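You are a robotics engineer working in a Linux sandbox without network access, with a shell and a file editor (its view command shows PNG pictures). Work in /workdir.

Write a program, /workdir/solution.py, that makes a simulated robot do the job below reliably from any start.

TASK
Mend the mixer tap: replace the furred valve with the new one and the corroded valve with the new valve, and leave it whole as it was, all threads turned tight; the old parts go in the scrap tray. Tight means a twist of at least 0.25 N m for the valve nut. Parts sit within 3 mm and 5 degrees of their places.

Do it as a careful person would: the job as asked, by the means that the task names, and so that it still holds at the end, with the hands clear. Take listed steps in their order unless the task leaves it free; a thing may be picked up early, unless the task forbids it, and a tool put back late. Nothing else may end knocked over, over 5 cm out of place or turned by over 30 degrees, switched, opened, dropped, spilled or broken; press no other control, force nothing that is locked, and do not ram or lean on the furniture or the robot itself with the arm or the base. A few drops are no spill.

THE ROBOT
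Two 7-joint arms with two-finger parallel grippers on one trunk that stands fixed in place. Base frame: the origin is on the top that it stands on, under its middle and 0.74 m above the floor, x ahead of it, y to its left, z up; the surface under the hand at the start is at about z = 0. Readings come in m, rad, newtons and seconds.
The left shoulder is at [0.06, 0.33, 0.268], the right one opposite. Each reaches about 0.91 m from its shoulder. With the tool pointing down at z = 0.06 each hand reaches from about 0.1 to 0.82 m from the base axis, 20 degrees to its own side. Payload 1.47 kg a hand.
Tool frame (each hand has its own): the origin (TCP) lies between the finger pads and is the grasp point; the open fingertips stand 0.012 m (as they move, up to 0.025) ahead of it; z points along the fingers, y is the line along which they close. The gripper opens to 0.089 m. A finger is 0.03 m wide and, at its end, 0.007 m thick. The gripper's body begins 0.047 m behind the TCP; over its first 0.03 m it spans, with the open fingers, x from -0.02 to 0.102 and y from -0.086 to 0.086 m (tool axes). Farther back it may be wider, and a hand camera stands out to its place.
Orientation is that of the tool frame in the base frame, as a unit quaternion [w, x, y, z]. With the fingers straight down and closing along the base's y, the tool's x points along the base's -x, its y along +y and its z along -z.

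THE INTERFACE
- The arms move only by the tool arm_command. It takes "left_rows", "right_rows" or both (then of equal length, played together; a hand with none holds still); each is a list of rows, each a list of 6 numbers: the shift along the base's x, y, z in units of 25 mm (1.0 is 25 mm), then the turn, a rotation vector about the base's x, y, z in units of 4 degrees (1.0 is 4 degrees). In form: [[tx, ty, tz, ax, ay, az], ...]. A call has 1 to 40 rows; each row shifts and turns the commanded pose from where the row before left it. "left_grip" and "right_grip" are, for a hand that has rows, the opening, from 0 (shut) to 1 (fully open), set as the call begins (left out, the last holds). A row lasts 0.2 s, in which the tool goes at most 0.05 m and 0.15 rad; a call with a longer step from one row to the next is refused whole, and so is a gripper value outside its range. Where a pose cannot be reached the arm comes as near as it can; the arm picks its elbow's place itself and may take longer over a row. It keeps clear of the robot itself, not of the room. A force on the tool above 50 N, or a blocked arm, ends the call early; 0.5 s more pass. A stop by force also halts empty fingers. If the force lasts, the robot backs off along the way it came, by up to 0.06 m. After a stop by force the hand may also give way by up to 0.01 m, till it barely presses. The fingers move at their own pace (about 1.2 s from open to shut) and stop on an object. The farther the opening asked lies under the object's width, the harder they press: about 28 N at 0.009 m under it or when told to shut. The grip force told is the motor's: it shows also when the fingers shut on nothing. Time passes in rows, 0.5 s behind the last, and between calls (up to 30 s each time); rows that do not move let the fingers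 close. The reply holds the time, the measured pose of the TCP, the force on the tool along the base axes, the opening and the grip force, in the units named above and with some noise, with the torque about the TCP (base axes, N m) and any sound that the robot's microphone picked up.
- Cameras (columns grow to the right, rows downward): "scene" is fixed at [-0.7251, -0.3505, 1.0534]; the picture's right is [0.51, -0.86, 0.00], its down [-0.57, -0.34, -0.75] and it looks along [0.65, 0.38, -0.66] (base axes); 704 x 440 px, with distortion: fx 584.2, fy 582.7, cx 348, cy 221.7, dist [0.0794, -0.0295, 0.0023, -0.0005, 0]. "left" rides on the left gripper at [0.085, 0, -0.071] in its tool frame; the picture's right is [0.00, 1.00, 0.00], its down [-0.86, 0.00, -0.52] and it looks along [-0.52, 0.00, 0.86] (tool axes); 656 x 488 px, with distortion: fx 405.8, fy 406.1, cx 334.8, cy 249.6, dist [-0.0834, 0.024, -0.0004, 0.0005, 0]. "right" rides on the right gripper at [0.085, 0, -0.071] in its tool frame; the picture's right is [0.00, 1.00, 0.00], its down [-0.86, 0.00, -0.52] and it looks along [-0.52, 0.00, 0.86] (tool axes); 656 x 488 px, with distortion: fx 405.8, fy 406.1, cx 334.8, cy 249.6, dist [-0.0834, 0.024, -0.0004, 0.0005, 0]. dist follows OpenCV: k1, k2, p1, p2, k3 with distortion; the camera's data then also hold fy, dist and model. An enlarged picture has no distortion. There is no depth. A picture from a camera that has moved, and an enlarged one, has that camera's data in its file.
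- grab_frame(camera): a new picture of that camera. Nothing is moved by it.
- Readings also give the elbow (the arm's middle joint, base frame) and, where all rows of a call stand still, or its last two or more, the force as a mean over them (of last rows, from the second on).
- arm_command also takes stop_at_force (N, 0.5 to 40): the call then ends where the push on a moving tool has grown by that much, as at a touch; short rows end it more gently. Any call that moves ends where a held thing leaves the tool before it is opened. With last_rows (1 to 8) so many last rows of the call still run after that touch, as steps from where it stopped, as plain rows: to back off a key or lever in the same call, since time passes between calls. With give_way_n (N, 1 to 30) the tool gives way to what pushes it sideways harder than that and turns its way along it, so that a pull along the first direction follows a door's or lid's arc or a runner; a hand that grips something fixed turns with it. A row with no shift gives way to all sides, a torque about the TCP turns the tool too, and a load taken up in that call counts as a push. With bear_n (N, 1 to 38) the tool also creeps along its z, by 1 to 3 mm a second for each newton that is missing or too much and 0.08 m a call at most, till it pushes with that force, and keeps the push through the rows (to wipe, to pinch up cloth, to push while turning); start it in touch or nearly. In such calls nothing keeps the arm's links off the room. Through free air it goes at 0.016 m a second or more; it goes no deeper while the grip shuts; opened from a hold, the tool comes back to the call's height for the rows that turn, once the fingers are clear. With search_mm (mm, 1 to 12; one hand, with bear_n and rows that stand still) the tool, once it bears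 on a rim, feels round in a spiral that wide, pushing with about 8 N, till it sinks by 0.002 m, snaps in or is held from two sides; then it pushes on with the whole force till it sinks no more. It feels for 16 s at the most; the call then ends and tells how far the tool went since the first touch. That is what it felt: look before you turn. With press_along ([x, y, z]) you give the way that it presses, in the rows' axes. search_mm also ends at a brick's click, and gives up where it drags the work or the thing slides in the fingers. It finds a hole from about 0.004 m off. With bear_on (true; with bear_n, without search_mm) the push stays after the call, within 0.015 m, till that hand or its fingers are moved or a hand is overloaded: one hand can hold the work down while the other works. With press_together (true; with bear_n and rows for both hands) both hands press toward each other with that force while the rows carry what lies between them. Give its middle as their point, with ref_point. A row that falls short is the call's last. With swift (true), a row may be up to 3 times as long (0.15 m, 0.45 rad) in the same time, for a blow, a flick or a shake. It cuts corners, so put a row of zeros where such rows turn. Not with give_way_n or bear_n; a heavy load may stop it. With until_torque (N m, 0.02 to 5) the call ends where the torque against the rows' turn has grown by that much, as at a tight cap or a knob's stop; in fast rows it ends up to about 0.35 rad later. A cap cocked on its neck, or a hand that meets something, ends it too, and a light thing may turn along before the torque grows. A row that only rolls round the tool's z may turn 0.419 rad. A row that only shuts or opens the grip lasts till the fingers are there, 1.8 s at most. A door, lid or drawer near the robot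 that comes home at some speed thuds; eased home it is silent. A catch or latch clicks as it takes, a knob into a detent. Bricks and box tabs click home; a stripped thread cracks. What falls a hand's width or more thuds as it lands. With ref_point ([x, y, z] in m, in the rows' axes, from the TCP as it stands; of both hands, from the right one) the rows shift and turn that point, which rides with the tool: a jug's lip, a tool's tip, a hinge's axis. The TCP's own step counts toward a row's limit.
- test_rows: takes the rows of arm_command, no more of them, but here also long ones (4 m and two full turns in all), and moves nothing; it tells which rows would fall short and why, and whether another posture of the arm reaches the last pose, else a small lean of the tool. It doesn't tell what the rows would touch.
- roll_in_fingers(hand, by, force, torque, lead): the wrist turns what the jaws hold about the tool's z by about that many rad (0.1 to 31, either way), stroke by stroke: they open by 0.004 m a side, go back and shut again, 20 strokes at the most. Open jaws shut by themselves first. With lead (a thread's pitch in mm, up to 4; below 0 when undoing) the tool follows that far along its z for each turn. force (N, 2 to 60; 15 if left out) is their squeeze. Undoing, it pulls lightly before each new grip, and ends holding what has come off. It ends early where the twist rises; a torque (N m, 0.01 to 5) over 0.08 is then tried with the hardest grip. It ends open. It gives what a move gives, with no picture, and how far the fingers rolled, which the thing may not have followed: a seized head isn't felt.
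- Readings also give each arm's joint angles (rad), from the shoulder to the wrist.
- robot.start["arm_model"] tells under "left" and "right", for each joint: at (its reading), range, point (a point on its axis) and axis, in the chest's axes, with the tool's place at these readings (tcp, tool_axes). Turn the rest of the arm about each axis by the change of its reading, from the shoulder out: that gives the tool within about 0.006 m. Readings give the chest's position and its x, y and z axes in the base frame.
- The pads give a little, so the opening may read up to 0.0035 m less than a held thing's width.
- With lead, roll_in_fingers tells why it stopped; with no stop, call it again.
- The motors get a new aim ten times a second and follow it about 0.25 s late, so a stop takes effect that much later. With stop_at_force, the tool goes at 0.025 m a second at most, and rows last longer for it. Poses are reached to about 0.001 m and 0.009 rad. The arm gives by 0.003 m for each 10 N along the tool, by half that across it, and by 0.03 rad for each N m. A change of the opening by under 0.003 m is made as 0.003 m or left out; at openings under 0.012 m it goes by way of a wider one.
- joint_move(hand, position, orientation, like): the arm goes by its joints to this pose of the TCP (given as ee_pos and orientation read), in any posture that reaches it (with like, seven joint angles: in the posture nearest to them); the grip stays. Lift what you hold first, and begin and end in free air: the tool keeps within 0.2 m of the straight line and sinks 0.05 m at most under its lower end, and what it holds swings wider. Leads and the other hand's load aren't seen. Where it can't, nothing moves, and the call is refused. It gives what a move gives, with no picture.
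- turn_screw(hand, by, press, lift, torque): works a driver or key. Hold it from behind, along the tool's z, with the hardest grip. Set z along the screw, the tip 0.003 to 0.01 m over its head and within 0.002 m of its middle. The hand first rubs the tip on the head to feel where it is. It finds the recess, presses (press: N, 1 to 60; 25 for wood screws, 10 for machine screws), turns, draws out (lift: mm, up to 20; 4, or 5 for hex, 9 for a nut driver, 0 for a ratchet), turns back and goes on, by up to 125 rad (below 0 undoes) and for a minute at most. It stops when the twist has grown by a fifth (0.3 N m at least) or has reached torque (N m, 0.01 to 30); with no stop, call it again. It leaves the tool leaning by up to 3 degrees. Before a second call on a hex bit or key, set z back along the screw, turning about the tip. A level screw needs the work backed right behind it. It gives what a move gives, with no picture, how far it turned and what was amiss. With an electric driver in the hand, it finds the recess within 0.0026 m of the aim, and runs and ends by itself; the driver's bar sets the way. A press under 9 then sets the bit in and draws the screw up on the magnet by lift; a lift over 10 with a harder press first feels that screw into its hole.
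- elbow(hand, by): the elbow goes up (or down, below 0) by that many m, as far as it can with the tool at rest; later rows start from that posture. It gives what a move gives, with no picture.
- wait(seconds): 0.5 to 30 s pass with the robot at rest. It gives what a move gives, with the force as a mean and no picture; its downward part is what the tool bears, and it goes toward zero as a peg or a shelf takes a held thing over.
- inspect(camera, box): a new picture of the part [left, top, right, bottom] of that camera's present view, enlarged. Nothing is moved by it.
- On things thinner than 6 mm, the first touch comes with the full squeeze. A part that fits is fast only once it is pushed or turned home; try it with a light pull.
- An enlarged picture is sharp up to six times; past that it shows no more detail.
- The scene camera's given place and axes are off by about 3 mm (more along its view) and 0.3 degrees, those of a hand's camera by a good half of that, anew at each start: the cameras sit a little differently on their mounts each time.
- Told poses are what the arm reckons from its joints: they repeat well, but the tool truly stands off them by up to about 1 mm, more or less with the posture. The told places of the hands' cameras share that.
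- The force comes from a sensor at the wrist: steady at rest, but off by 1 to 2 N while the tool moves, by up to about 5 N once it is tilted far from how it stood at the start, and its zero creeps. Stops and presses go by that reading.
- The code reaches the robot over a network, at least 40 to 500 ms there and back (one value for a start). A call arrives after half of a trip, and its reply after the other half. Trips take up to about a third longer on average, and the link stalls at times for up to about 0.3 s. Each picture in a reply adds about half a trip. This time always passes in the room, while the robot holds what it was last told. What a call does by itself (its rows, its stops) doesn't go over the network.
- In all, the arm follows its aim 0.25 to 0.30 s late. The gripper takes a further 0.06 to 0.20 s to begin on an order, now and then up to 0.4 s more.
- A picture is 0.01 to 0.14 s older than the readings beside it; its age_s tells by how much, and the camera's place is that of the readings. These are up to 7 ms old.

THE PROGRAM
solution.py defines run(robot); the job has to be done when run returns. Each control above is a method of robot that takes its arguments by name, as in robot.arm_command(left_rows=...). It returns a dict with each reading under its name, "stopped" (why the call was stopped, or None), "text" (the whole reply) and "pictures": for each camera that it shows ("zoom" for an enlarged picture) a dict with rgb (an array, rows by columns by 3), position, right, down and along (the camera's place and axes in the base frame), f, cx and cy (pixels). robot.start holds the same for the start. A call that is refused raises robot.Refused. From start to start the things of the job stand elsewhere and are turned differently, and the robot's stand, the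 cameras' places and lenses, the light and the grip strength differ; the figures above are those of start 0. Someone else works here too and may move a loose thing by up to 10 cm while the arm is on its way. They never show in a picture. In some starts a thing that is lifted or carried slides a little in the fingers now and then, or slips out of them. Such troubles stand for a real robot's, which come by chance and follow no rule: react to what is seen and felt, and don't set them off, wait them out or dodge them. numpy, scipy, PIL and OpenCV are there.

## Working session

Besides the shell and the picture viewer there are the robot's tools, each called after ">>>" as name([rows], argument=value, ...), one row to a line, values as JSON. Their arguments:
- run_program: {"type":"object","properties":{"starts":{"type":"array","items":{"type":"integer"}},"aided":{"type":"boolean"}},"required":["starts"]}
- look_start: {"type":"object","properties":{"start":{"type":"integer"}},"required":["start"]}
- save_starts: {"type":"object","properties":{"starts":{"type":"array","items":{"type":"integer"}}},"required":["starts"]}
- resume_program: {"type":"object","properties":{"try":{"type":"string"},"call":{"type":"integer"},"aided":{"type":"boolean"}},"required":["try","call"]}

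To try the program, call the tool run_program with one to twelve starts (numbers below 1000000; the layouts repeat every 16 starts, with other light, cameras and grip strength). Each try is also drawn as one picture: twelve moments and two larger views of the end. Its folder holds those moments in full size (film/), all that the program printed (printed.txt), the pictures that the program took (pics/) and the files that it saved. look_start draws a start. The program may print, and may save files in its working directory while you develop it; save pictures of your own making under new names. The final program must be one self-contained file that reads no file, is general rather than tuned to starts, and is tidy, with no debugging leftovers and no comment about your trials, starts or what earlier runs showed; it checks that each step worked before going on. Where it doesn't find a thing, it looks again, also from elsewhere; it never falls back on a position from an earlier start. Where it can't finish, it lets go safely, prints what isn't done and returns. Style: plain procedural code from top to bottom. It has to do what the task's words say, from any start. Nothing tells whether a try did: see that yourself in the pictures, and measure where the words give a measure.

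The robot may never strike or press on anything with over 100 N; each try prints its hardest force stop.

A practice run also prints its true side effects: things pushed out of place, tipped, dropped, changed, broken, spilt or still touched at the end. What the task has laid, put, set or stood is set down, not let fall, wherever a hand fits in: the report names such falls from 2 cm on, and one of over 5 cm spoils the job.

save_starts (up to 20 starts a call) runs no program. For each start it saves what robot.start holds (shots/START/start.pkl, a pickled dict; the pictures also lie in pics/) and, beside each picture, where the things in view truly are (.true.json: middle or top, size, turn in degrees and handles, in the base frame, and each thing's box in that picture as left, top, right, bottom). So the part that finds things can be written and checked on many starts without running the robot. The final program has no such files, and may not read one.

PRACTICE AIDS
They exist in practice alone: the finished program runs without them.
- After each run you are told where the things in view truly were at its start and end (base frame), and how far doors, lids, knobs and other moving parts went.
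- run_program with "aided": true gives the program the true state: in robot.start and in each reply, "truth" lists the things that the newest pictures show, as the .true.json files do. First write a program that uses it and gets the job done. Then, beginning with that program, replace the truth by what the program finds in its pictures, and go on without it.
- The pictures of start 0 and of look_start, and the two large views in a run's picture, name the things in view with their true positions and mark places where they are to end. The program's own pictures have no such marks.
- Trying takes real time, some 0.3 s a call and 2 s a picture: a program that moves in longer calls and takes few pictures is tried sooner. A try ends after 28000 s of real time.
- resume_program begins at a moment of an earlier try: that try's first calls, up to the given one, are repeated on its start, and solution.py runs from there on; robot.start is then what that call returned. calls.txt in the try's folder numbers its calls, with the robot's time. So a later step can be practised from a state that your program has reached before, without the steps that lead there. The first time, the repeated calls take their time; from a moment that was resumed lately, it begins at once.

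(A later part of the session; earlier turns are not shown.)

```bash
cd /workdir && ls && wc -l src/* && cat src/10_head.py src/20_motion.py
```

```text
build.sh
dev
old
pics
runs
shots
solution.py
src
start0
   82 src/10_head.py
  529 src/20_motion.py
  330 src/30_vision.py
  818 src/40_task.py
 1759 total
"""Replace both valves of a mixer tap with a two-armed robot.

Each column is stripped (head, shroud, nut, old valve), given a new valve and built up again.
A tool pose is [x, y, z, yaw, pitch]: yaw is the bearing of the camera's side of the hand, and
pitch leans the fingers from straight down toward that side. The tap's own axes are u, from the
hot column to the cold one, and w, along the spout.
"""
from itertools import chain, islice

import cv2
import numpy as np
from scipy import ndimage
from scipy.spatial.transform import Rotation

UP = np.array([0.0, 0.0, 1.0])
STILL = [0.0] * 6

# The robot.
HANDS = ('left', 'right')
OTHER = {'left': 'right', 'right': 'left'}
SHOULDER = {'left': np.array([0.06, 0.33, 0.268]), 'right': np.array([0.06, -0.33, 0.268])}
UPPER_ARM, UPPER_ARM_SKEW = 0.2977, 0.1773
FOREARM, FOREARM_SKEW = 0.3512, 0.2225
WRIST_OFFSET, WRIST_TO_TCP = 0.076, 0.2468
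FULL_OPENING = 0.089
MAX_TWIST = np.radians(160)
PITCHES = np.radians([0, 15, -15, 28, -28, 40, -35, 55, 62])
RELEASE_PITCHES = np.radians([-36, 63])
CAMERA = np.array([0.085, 0.0, -0.071])
CAMERA_LEAN = np.radians(31)
HOVER, CRUISE, REST_HEIGHT = 0.075, 0.14, 0.38
NO_WAY = 1e4
CLEAR, SNUG = 0.003, -0.003  # least room round the balls that cover the robot; they are larger than it is
PAD_MIDDLE, PAD_HALF = 0.013, np.array([0.015, 0.0, 0.012])

# The tap, and the bench round it.
COLUMN_PITCH = 0.18
CAP_RADIUS, CAP_HEIGHT = 0.0112, 0.166
THREAD_PITCH = 0.0015
THREAD_TURNS = 3.0
TIGHT, TIGHT_ENOUGH = 0.34, 0.27
BOARD_SIZE = np.array([0.3, 0.09, 0.065])
BODY_RADIUS, BODY_HEIGHT = 0.02, 0.086
NECK_RADIUS, NECK_HEIGHT = 0.02, 0.116
SPOUT = np.array([[0.0, 0.09], [0.0, 0.14], [0.02, 0.152], [0.145, 0.177], [0.168, 0.15]])
BENCH_U, BENCH_W = (-0.68, 0.68), (-0.3, 0.5)
WALL_U, WALL_W = 0.78, 0.54
TRAY_SIZE = np.array([0.13, 0.1, 0.028])
TRAY_FLOOR = 0.004

# The parts. shape: cylinders (radius, from, to) along the axis. top: the rims that show best when it is
# upright. holds: where the jaws can take it, the best first, as (width, how far from the foot the pads
# begin). seat, entry, clear: the foot's height on the column when the part is home, when it first meets
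# the column, and when it is free of it.
KINDS = {
    'head': dict(shape=[(0.0213, 0, 0.026), (CAP_RADIUS, 0.0325, 0.0325)], top=[CAP_RADIUS],
                 holds=[(0.0435, 0.004)], seat=0.1335, entry=0.154, clear=0.175),
    'shroud': dict(shape=[(0.0235, 0, 0), (0.022, 0, 0.0305), (0.0048, 0.0305, 0.0305)], top=[0.0215, 0.0046],
                   holds=[(0.047, 0.004)], seat=0.102, entry=0.127, clear=0.175),
    'nut': dict(shape=[(0.019, 0, 0.0155), (0.015, 0, 0), (0.0085, 0.0155, 0.0155)],
                holds=[(0.0385, 0.004)], seat=0.1037, entry=0.118, clear=0.175),
    'valve': dict(shape=[(0.012, 0, 0.026), (0.008, 0.026, 0.042), (0.004, 0.042, 0.066)],
                  holds=[(0.016, 0.029), (0.008, 0.046), (0.024, 0.004)], seat=0.088, entry=0.114, clear=0.14),
}
ENDS = -1  # the hold that takes a lying part by its ends
CORE = 0.012  # from any part's foot to the middle of its thick end
GOOD_FIT = 0.4

# The map of what else stands on the bench.
MAP_CORNER, MAP_CELL, MAP_SHAPE = np.array([-0.4, -1.0, 0.0]), 0.01, (160, 200, 45)
TALLEST = 0.28

# What the program knows: the robot, its last readings, the tap's axes, the parts and the room.
WORLD = {}


class Trouble(Exception):
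    """A step cannot be finished."""


class Lost(Trouble):
    """A part is not where it should be."""


# ---------------------------------------------------------------- geometry

def unit(v):
    return v / np.maximum(np.linalg.norm(v, axis=-1, keepdims=True), 1e-9)


def wrap(angle):
    return (angle + np.pi) % (2 * np.pi) - np.pi


def bearing(v):
    return np.arctan2(v[..., 1], v[..., 0])


def heading(angle):
    return np.stack([np.cos(angle), np.sin(angle), np.zeros_like(angle)], -1)


def apart(a, b):
    """The level distance between points."""
    return np.linalg.norm(a[..., :2] - b[..., :2], axis=-1)


def grid(reach, step):
    """Level offsets that fill a square."""
    steps = np.arange(-round(reach / step), round(reach / step) + 1) * step
    return np.stack(np.meshgrid(steps, steps, [0]), -1).reshape(-1, 3)


def tool_axes(poses):
    """Rotation matrices whose columns are the tool's x, y and z."""
    side, pitch = heading(poses[..., 3]), poses[..., 4:5]
    x = np.cos(pitch) * side + np.sin(pitch) * UP
    z = np.sin(pitch) * side - np.cos(pitch) * UP
    return np.stack([x, np.cross(z, x), z], -1)


def shifted(poses, shift):
    return np.concatenate([poses[..., :3] + shift, poses[..., 3:]], -1)


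def backed(poses, distance):
    return shifted(poses, -distance * tool_axes(poses)[..., 2])


def tap_point(u, w, z=0.0):
    """Tap coordinates to the base frame."""
    along = heading(WORLD['tap_yaw'])
    u, w, z = (np.asarray(v, float)[..., None] for v in (u, w, z))
    return WORLD['tap_origin'] + u * along + w * np.cross(UP, along) + z * UP


def tap_coordinates(points):
    along = heading(WORLD['tap_yaw'])[:2]
    d = points[..., :2] - WORLD['tap_origin'][:2]
    return d @ along, d @ [-along[1], along[0]]


def on_bench(points, margin=0.0):
    u, w = tap_coordinates(points)
    return ((u > BENCH_U[0] + margin) & (u < BENCH_U[1] - margin)
            & (w > BENCH_W[0] + margin) & (w < BENCH_W[1] - margin))


def length(kind):
    return KINDS[kind]['shape'][-1][2]


def girth(kind):
    return KINDS[kind]['shape'][0][0]


def standing(kind, foot, **more):
    """An upright part. Its place is 'tap', 'loose' (fallen onto the column), 'bench', 'tray', 'hand' or 'lost'.

    Only a head has a yaw, and a skew: the yaw of the hand that last took it, less its own.
    """
    return {'kind': kind, 'foot': foot, 'axis': UP, 'place': 'bench', 'yaw': None, 'skew': 0.0, 'misses': [], **more}


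def middle(part):
    return part['foot'] + part['axis'] * length(part['kind']) / 2


def is_upright(part):
    return part['axis'][2] > 0.99


def base(part):
    """The point under a part's middle, at the height of what it rests on."""
    sideways = np.hypot(*part['axis'][:2])
    low = min(z * part['axis'][2] - radius * sideways for radius, *ends in KINDS[part['kind']]['shape'] for z in ends)
    return np.r_[middle(part)[:2], part['foot'][2] + low]


# ---------------------------------------------------------------- reach and clearance

def angle_about(axis, a, b):
    return np.arctan2((np.cross(a, b) * axis).sum(-1), (a * b).sum(-1))


def posture(hand, poses):
    """The arm with its elbow upright: joint angles, elbow, wrist, forearm direction and the reach left over."""
    axes = tool_axes(poses)
    along = axes[..., 2]
    flange = poses[:, :3] - WRIST_TO_TCP * along - SHOULDER[hand]
    pivot = unit(np.cross(UP, flange))
    for _ in range(8):
        out = unit(np.cross(along, pivot))
        wrist = flange - WRIST_OFFSET * out
        radial = heading(bearing(wrist))
        side = np.cross(UP, radial)
        span = np.linalg.norm(wrist, axis=1)
        rise = np.arctan2(wrist[:, 2], (wrist * radial).sum(1))
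        rise += np.arccos(np.clip((UPPER_ARM ** 2 + span ** 2 - FOREARM ** 2) / (2 * UPPER_ARM * span), -1, 1))
        elbow = UPPER_ARM * (np.cos(rise)[:, None] * radial + np.sin(rise)[:, None] * UP)
        slope = np.arctan2((wrist - elbow)[:, 2], ((wrist - elbow) * radial).sum(1)) - FOREARM_SKEW
        fore = np.cos(slope)[:, None] * radial + np.sin(slope)[:, None] * UP
        bend = np.cross(fore, along) + 1e-3 * side
        pivot = unit(pivot + unit(bend * np.sign((bend * side).sum(1, keepdims=True))))
    joints = np.column_stack([bearing(wrist), np.pi / 2 - UPPER_ARM_SKEW - rise, 0 * rise,
                              (rise + UPPER_ARM_SKEW - slope) % (2 * np.pi), angle_about(fore, side, pivot),
                              angle_about(pivot, fore, along), angle_about(along, out, axes[..., 0])])
    joints[:, ::2] *= 1 if hand == 'right' else -1
    slack = np.minimum.reduce([span - 0.143, 0.647 - span, (wrist * heading(bearing(flange))).sum(1) - 0.05,
                               0.1 * (1.4 - np.abs(joints[:, 4])), 0.1 * (2.9 - np.abs(joints[:, 0]))])
    return joints, elbow + SHOULDER[hand], wrist + SHOULDER[hand], fore, slack


def hand_balls(opening):
    """Balls (x, y, z, radius) in tool axes that cover the gripper and its camera."""
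    tip, y = np.interp(opening, [0.04, 0.07, FULL_OPENING], [0.025, 0.019, 0.012]), opening / 2
    half = np.array([(-0.01, y + 0.003, tip - 0.005, 0.005), (0.01, y + 0.003, tip - 0.005, 0.005),
                     (-0.008, y + 0.005, tip - 0.018, 0.007), (0.008, y + 0.005, tip - 0.018, 0.007),
                     (0, y + 0.008, tip - 0.037, 0.015), (0, y + 0.022, tip - 0.062, 0.019),
                     (0, 0.028, -0.09, 0.033), (0.091, 0.008, -0.081, 0.026)])
    body = [(-0.015, 0, -0.1, 0.04), (0.06, 0, -0.125, 0.022), (0, 0, -0.135, 0.048), (0, 0, -0.19, 0.046),
            (0, 0, -0.245, 0.05)]
    return np.vstack([half, half * [1, -1, 1, 1], body])


def robot_balls(hand, poses, opening, extra=()):
    """Centres and radii of balls that cover the hand and the arm at each pose, the shoulder last."""
    local = np.vstack([np.reshape(extra, (-1, 4)), hand_balls(opening)])
    _, elbow, wrist, fore, slack = posture(hand, poses)
    inward = np.cross(UP, heading(bearing(wrist - SHOULDER[hand]))) * (1 if hand == 'right' else -1)
    upper = elbow - SHOULDER[hand]
    arm = [wrist - back * fore for back in (0, 0.09, 0.18, 0.27)]
    arm += [elbow - back * upper + aside * inward for back, aside in
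            ((0, 0.04), (0, -0.04), (0.3, 0.03), (0.6, 0.07), (0.8, 0.08), (1, 0.08), (1, -0.01))]
    centres = poses[:, None, :3] + local[:, :3] @ tool_axes(poses).transpose(0, 2, 1)
    return np.concatenate([centres, np.stack(arm, 1)], 1), np.r_[local[:, 3], [0.055] * len(arm)], slack


def ball_gap(points, centres, radii):
    square = (points ** 2).sum(-1)[..., None] - 2 * points @ centres.T + (centres ** 2).sum(1)
    return (np.sqrt(np.maximum(square, 0)) - radii).min(-1)


def prism_gap(points, prisms):
    """Distance to standing prisms (x, y, yaw, half length, half width, corner radius, height)."""
    x, y, yaw, half_length, half_width, radius, height = np.array(prisms, float).T
    dx, dy = points[..., 0, None] - x, points[..., 1, None] - y
    a = np.maximum(np.abs(dx * np.cos(yaw) + dy * np.sin(yaw)) - half_length, 0)
    b = np.maximum(np.abs(dy * np.cos(yaw) - dx * np.sin(yaw)) - half_width, 0)
    aside, above = np.hypot(a, b) - radius, points[..., 2, None] - height
    return (np.hypot(np.maximum(aside, 0), np.maximum(above, 0)) + np.minimum(np.maximum(aside, above), 0)).min(-1)


def fixed_prisms():
    """The robot's feet, the tap's board and body, and the tray's walls."""
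    prisms = [(0, 0, 0, 0, 0, 0.05, 0.06), (-0.02, 0, 0, 0.1, 0.035, 0, 0.1)]
    for x, y, _ in SHOULDER.values():
        prisms += [(x, y, 0, 0, 0, 0.055, 0.32), (x, y, 0, 0, 0, 0.064, 0.015), (x - 0.07, y, 0, 0.03, 0.025, 0, 0.05)]
    if 'tap_origin' in WORLD:
        tap = (*WORLD['tap_origin'][:2], WORLD['tap_yaw'])
        prisms += [(*tap, *BOARD_SIZE[:2] / 2, 0, BOARD_SIZE[2]), (*tap, 0.18, 0.045, 0, 0.015),
                   (*tap, COLUMN_PITCH / 2, 0, BODY_RADIUS + 0.002, BODY_HEIGHT)]
    if 'tray' in WORLD:
        centre, yaw = WORLD['tray']
        for turn, (out, half) in zip(np.arange(4) * np.pi / 2, [TRAY_SIZE[:2] / 2, TRAY_SIZE[1::-1] / 2] * 2):
            prisms.append((*(centre + out * heading(yaw + turn))[:2], yaw + turn, 0, half, 0.002, TRAY_SIZE[2]))
    return prisms


def known_prisms(spare=None):
    """The fixed things, the columns and the parts, but for the column or part that is at `spare`."""
    posts = [(*middle(part)[:2], bearing(part['axis']), np.hypot(*part['axis'][:2]) * length(part['kind']) / 3, 0,
              girth(part['kind']) + 0.002, 2 * middle(part)[2] - base(part)[2])
             for part in WORLD['parts'] if part['place'] not in ('hand', 'lost')]
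    if 'tap_origin' in WORLD:
        posts += [(*tap_point(u, 0)[:2], 0, 0, 0, NECK_RADIUS, NECK_HEIGHT if WORLD['parts'] else CAP_HEIGHT)
                  for u in (-COLUMN_PITCH / 2, COLUMN_PITCH / 2)]
    return fixed_prisms() + [post for post in posts if spare is None or apart(np.array(post), spare) > 0.015]


def clutter_gap(points):
    """Distance to what the map shows as tall or unseen."""
    if 'clutter' not in WORLD:
        return points[..., 2] - TALLEST
    cells = np.moveaxis((points - MAP_CORNER) / MAP_CELL, -1, 0)
    return ndimage.map_coordinates(WORLD['clutter'], cells, order=1, mode='nearest')


def wall_gap(points):
    u, w = tap_coordinates(points)
    return np.minimum(WALL_U - u, WALL_W - w)


def known_gap(points, spare=None):
    """Distance to the walls, the trunk and all that is known to stand on the bench."""
    trunk = np.vstack([np.linspace([0, 0, 0.09], [-0.155, 0, 0.7], 20), [-0.1, 0, 0.8]])
    gaps = [prism_gap(points, known_prisms(spare)), ball_gap(points, trunk, np.r_[[0.025] * 20, 0.11])]
    if 'tap_origin' in WORLD:
        spout = np.concatenate([np.linspace(a, b, 8) for a, b in zip(SPOUT, SPOUT[1:])])
        gaps += [ball_gap(points, tap_point(0, spout[:, 0], spout[:, 1]), 0.013), wall_gap(points)]
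    return np.minimum.reduce(gaps)


def room_gap(points, spare=None):
    return np.minimum(known_gap(points, spare), clutter_gap(points))


def clearances(hand, poses, opening, extra=(), spare=None, mind_other=False):
    """For each pose, the room round each ball of the robot and the reach that is left.

    The robot keeps its arms apart by itself, so the other arm's balls are allowed some overlap.
    """
    centres, radii, slack = robot_balls(hand, poses, opening, extra)
    centres, radii = centres[:, :-4], radii[:-4]
    gaps = room_gap(centres, spare) - radii
    gaps = np.minimum(gaps, np.where(radii > 0.018, centres[..., 2] - radii + 0.005, 1))
    others, their_radii = [SHOULDER[OTHER[hand]] + np.outer([0, 0.06, 0.12], UP)], 0.07
    if mind_other:
        others, their_radii, _ = robot_balls(OTHER[hand], here(OTHER[hand])[None], 0.07)
    gaps = np.minimum(gaps, 0.018 + (ball_gap(centres, others[0], their_radii) - radii) / 2)
    return np.column_stack([gaps, slack])


def cramp(gaps, least=CLEAR):
    """How cramped each pose is: 0 in the open, 1 for each ball that touches, inf where it won't do."""
    return np.where(gaps.min(-1) < least, np.inf, (np.maximum(1 - gaps / 0.04, 0) ** 2).sum(-1))


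def twist(hand, poses):
    return wrap(poses[..., 3] - bearing(poses[..., :3] - SHOULDER[hand]))


# ---------------------------------------------------------------- moving

def call(name, **arguments):
    reply = getattr(WORLD['robot'], name)(**arguments)
    WORLD['now'].update({key: value for key, value in reply.items() if key.startswith(HANDS)})
    return reply


def reading(hand, name):
    return np.array(WORLD['now'][hand + '_' + name])


def orientation(hand):
    return Rotation.from_quat(np.roll(reading(hand, 'orientation'), -1))


def here(hand):
    _, y, z = orientation(hand).as_matrix().T
    side = np.cross(UP, y)
    return np.r_[reading(hand, 'ee_pos'), bearing(side), np.arctan2(z @ side, -z[2])]


def row(shift, turn=(0, 0, 0)):
    return (np.asarray(shift) / 0.025).tolist() + (np.degrees(turn) / 4).tolist()


def rows_through(hand, poses, short=True):
    """The rows that lead from the measured pose through these poses: one for each, or as many as it takes."""
    places = np.vstack([reading(hand, 'ee_pos'), poses[:, :3]])
    turns = Rotation.concatenate([orientation(hand), Rotation.from_matrix(tool_axes(poses))])
    rows = []
    for shift, turn in zip(np.diff(places, axis=0), (turns[1:] * turns[:-1].inv()).as_rotvec()):
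        count = 1 + short * int(max(np.linalg.norm(shift) / 0.048, np.linalg.norm(turn) / 0.145))
        rows += [row(shift / count, turn / count)] * count
    return rows


def missed(part, point, how):
    """Note that a part is lost, and where it was missed. Returns the exception to raise."""
    part.update(place='lost', misses=part['misses'] + [point * [1, 1, 0]])
    return Lost('the %s %s' % (part['name'], how))


def check_hold(reply):
    """When what a hand held is gone, draw that hand back and raise Lost."""
    for hand, part in list(WORLD['held'].items()):
        if 'left the tool' in reply['text'] or reading(hand, 'opening') < 0.004:
            del WORLD['held'][hand]
            loss = missed(part, here(hand)[:3], 'slipped out of the fingers')
            set_jaws(hand, jaw_gap(part['kind'], part['hold']))
            straight(hand, shifted(here(hand), np.clip(0.22 - here(hand)[2], 0, 0.08) * UP))
            raise loss


def mind_elbow(hand, rows):
    """The arm lets its elbow drift. Raise it off a wall, and return how many rows can be played before the next check."""
    if 'tap_origin' not in WORLD or wall_gap(SHOULDER[hand]) > 0.38:
        return 40
    if wall_gap(reading(hand, 'elbow')) < min(0.16, wall_gap(posture(hand, here(hand)[None])[1][0]) - 0.02):
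        check_hold(call('elbow', hand=hand, by=0.2))
    drift = np.cumsum(np.abs(rows) @ [0.01, 0.01, 0.005, 0.025, 0.025, 0.006])
    return int(np.clip(np.searchsorted(drift, wall_gap(reading(hand, 'elbow')) - 0.08), 2, 40))


def play(hand, rows, opening=None, **options):
    """Run rows until they are through or a call is stopped."""
    if opening is not None:
        options[hand + '_grip'] = min(1.0, opening / FULL_OPENING)
    while True:
        count = mind_elbow(hand, rows)
        reply, rows = call('arm_command', **{hand + '_rows': rows[:count]}, **options), rows[count:]
        check_hold(reply)
        if reply['stopped'] or not rows:
            return reply


def jaw_gap(kind, hold=0):
    return (length(kind) if hold == ENDS else 2 * girth(kind)) + 0.015


def set_jaws(hand, opening):
    play(hand, [STILL], opening)
    return float(reading(hand, 'opening'))


def straight(hand, goal, step=0.03, **options):
    start = here(hand)
    change = np.r_[goal[:3] - start[:3], wrap(goal[3] - start[3]), goal[4] - start[4]]
    count = int(max(np.linalg.norm(change[:3]) / step, np.linalg.norm(change[3:]) / 0.12)) + 1
    return play(hand, rows_through(hand, start + np.linspace(0, change, count + 1)[1:]), **options)


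def settle(hand, goal):
    """Take out what is left of the level error."""
    for _ in range(3):
        if apart(here(hand), goal) < 0.0006:
            break
        play(hand, [row((goal - here(hand))[:3] * [0.5, 0.5, 0])])


def to_polar(hand, pose):
    d = pose[:3] - SHOULDER[hand]
    return np.array([bearing(d), np.hypot(d[0], d[1]), pose[2], twist(hand, pose), pose[4]])


def from_polar(hand, polar):
    places = SHOULDER[hand] * [1, 1, 0] + polar[:, 1:2] * heading(polar[:, 0]) + polar[:, 2:3] * UP
    return np.column_stack([places, polar[:, 0] + polar[:, 3], polar[:, 4]])


def polar_path(hand, corners):
    """Poses, one a row, along corners (bearing, radius, height, twist, pitch) about the arm's foot."""
    pieces = [corners[:1]]
    for a, b in zip(corners, corners[1:]):
        d = b - a
        count = max(np.linalg.norm([d[0] * max(a[1], b[1]), d[1], d[2]]) / 0.035,
                    np.hypot(d[0] + d[3], d[4]) / 0.125, abs(d[3]) / 0.2)
        if count > 1e-6:
            pieces.append(np.linspace(a, b, int(count) + 2)[1:])
    return from_polar(hand, np.vstack(pieces))


def load_balls(hand):
    """Balls in tool axes that cover what the hand holds."""
    part = WORLD['held'].get(hand)
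    if not part:
        return ()
    radius = girth(part['kind'])
    return [(*(part['grasp'] + z * part['lean']), radius) for z in (radius / 2, length(part['kind']) - radius / 2)]


def route_cost(hand, corners, opening, hop, mind_other):
    """The cost of a route, NO_WAY or more where it is not clear, and its legs: up, round the arm's foot, and down."""
    legs = [polar_path(hand, corners[some]) for some in (slice(0, 3), slice(2, 4), slice(3, 6))]
    poses = np.vstack(legs)
    gaps = clearances(hand, poses, opening, load_balls(hand), mind_other=mind_other)
    to_ends = np.linalg.norm(poses[:, None, :3] - poses[[0, -1], :3], axis=2)
    least = np.minimum(0.008, (gaps[[0, -1]] - 0.003 + 0.05 * to_ends[..., None]).min(1))
    if not hop:
        least[len(legs[0]) - 1:len(poses) - len(legs[2]) + 1, :-1] = 0.015 + 0.02 * abs(reading(hand, 'joint angles')[2])
    lacking = np.maximum(least - gaps, 0).sum()
    cost = len(poses) + 5 * cramp(gaps, -1).sum() + 10 * poses[:, 2].max() + NO_WAY * ((lacking > 0) + 10 * lacking)
    return cost, [poses] if hop else legs


def plain_routes(hand, a, b):
    """Corners of routes between two polar poses that go round the arm's foot at one height and radius."""
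    for height in (CRUISE, 0.17, 0.22, 0.28, 0.35, 0.42, max(a[2], b[2], CRUISE)):
        for radius in (a[1], b[1], 0.3, 0.45, 0.6):
            corners = np.array([a, a, a, b, b, b])
            corners[1:5, 2] = max(a[2], height), height, height, max(b[2], height)
            corners[2:4, 1], corners[2:4, 4] = radius, 0
            for i in (1, 4):
                while corners[i, 1] > radius and posture(hand, from_polar(hand, corners[i:i + 1]))[4][0] < 0.005:
                    corners[i, 1] -= 0.01
            yield corners


def route(hand, goal, opening, careful, mind_other):
    """The legs of a clear way to the goal, or None. A short way is all rows; a long one swings by the joints."""
    a, b = to_polar(hand, here(hand)), to_polar(hand, goal)
    opening = max(opening or 0, float(reading(hand, 'opening')))
    joints = reading(hand, 'joint angles')
    wrist_joint = joints[6] * (1 if hand == 'left' else -1)
    a[3] = wrist_joint + wrap(a[3] - wrist_joint)
    hop = abs(joints[2]) + 0.5 * abs(a[0] - b[0]) < (0.15 if careful else 0.5)
    tried = list(plain_routes(hand, a, b))
    if hop:
        tried += [corners[[0, 1, 1, 4, 4, 5]] for corners in tried[::5]]
    if np.linalg.norm(here(hand)[:3] - goal[:3]) < 0.03 and (hop or not careful):
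        tried, hop = tried + [np.array([a, a, a, b, b, b])], True
    plans = [(*route_cost(hand, corners, opening, hop, mind_other), corners) for corners in tried]
    cost, legs, best = min(plans, key=lambda plan: plan[0])
    for count in range(600):
        if cost < NO_WAY and count >= 60 * careful:
            break
        corners = best.copy()
        change = WORLD['dice'].normal(0, [0.15, 0.05, 0.05, 0.5, 0.25], (4, 5))
        corners[1:5] += change * (WORLD['dice'].random((4, 5)) < 0.2)
        corners[1:5] = np.clip(corners[1:5], [-2.8, 0.15, 0.06, -MAX_TWIST, -0.7], [2.8, 0.85, 0.5, MAX_TWIST, 1.2])
        corners[2:4, 2] = np.maximum(corners[2:4, 2], CRUISE)
        if not hop:
            corners[3, 1:3], corners[2:4, 4] = corners[2, 1:3], 0
        plan = (*route_cost(hand, corners, opening, hop, mind_other), corners)
        if plan[0] < cost:
            cost, legs, best = plan
    return legs if cost < NO_WAY else None


def in_reach(hand, poses):
    """Ask the robot whether it can follow these poses."""
    some = np.unique(np.linspace(0, len(poses) - 1, 40).round().astype(int))
    return 'fall short' not in call('test_rows', **{hand + '_rows': rows_through(hand, poses[some], False)})['text']


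def swing(hand, goal):
    """Go by the joints, which also sets the elbow upright again."""
    quaternion = np.roll(Rotation.from_matrix(tool_axes(goal)).as_quat(), 1)
    reply = call('joint_move', hand=hand, position=goal[:3].tolist(), orientation=quaternion.tolist(),
                 like=np.clip(posture(hand, goal[None])[0][0], -3.04, 3.04).tolist())
    check_hold(reply)
    return reply


def follow(hand, legs, opening=None):
    """Take a route. False, with the hand in free air, where it proves out of reach."""
    for index, leg in enumerate(legs):
        last = index == len(legs) - 1
        if index == 1:
            steps = int(abs(np.unwrap(bearing(leg[:, :3] - SHOULDER[hand]))[[0, -1]] @ [1, -1]) / 1.0) + 1
            try:
                replies = [swing(hand, leg[(len(leg) - 1) * (step + 1) // steps]) for step in range(steps)]
            except WORLD['robot'].Refused:
                return False
        elif len(leg) > 1 or last:
            if not in_reach(hand, leg):
                return False
            moves = np.r_[True, np.abs(np.diff(leg, axis=0)).max(1) > 1e-6]
            replies = [play(hand, rows_through(hand, leg[moves]) + [STILL] * last, opening)]
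        else:
            continue
        if any('near the other arm' in reply['text'] for reply in replies):
            return False
        if any(reply['stopped'] for reply in replies):
            raise Trouble('the %s arm was stopped on its way' % hand)
    return np.linalg.norm(here(hand)[:3] - legs[-1][-1, :3]) < 0.01


def rests(hand):
    """Poses high over the bench, from ahead round to behind the arm's own side."""
    outward, turned = 1 if hand == 'left' else -1, np.clip(twist(hand, here(hand)), -2, 2)
    return from_polar(hand, np.array([(outward * angle, radius, REST_HEIGHT, turned, 0) for radius in (0.34, 0.46, 0.58)
                                      for angle in np.radians(np.arange(-45, 151, 15))]))


def retire(hand, places):
    """Go to the first of these places of rest to which there is a way past the other arm."""
    for place in places:
        for careful in (True, False):
            legs = route(hand, place, None, careful, True)
            if legs and follow(hand, legs):
                return


def withdraw(hand):
    """Go to a place of rest nearby, unless the hand is high up already."""
    places = rests(hand)
    cost = apart(places, here(hand)) + cramp(clearances(hand, places, 0.07, mind_other=True)[:, :-1] / 2, 0.006)
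    if here(hand)[2] < 0.3:
        retire(hand, places[np.argsort(cost)[:4]])


def make_room(hand, path, berth):
    """Send the other arm to a place of rest where it gives this path a berth."""
    idle = OTHER[hand]
    busy, busy_radii, _ = robot_balls(hand, path[::-2], 0.07)
    places = np.vstack([here(idle), rests(idle)])
    centres, radii, _ = robot_balls(idle, places, 0.07)
    gaps = ball_gap(centres, busy.reshape(-1, 3), np.tile(busy_radii, len(busy))) - radii
    cost = (np.maximum(1 - gaps / berth, 0) ** 2).sum(1) + 30 * np.maximum(0.025 - gaps, 0).sum(1)
    cost[0] += 5 * (places[0, 2] < 0.3)
    cost[1:] += 0.15 + 0.1 * apart(places[1:], places[0]) + cramp(clearances(idle, places[1:], 0.07)[:, :-1] / 2, 0.006)
    retire(idle, [places[index] for index in np.argsort(cost)[:3] if cost[index] < cost[0]])


def travel(hand, goal, opening=None, then=()):
    """Go to a pose by a clear way. False where it, or the poses to be gone through next, cannot be reached."""
    corners = np.vstack([goal, *then])
    onward = np.vstack([goal] + [np.linspace(a, b, 12) for a, b in zip(corners, corners[1:])])
    for attempt, berth in enumerate((0.12, 0.25, 0.25)):
        if attempt == 2:
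            withdraw(hand)
        legs = route(hand, goal, opening, attempt > 0, False)
        if legs:
            make_room(hand, np.vstack([*legs, onward]), berth)
            legs = attempt == 2 and route(hand, goal, opening, True, True) or legs
            if follow(hand, legs, opening) and (len(then) == 0 or in_reach(hand, onward)):
                return True
    return False
```

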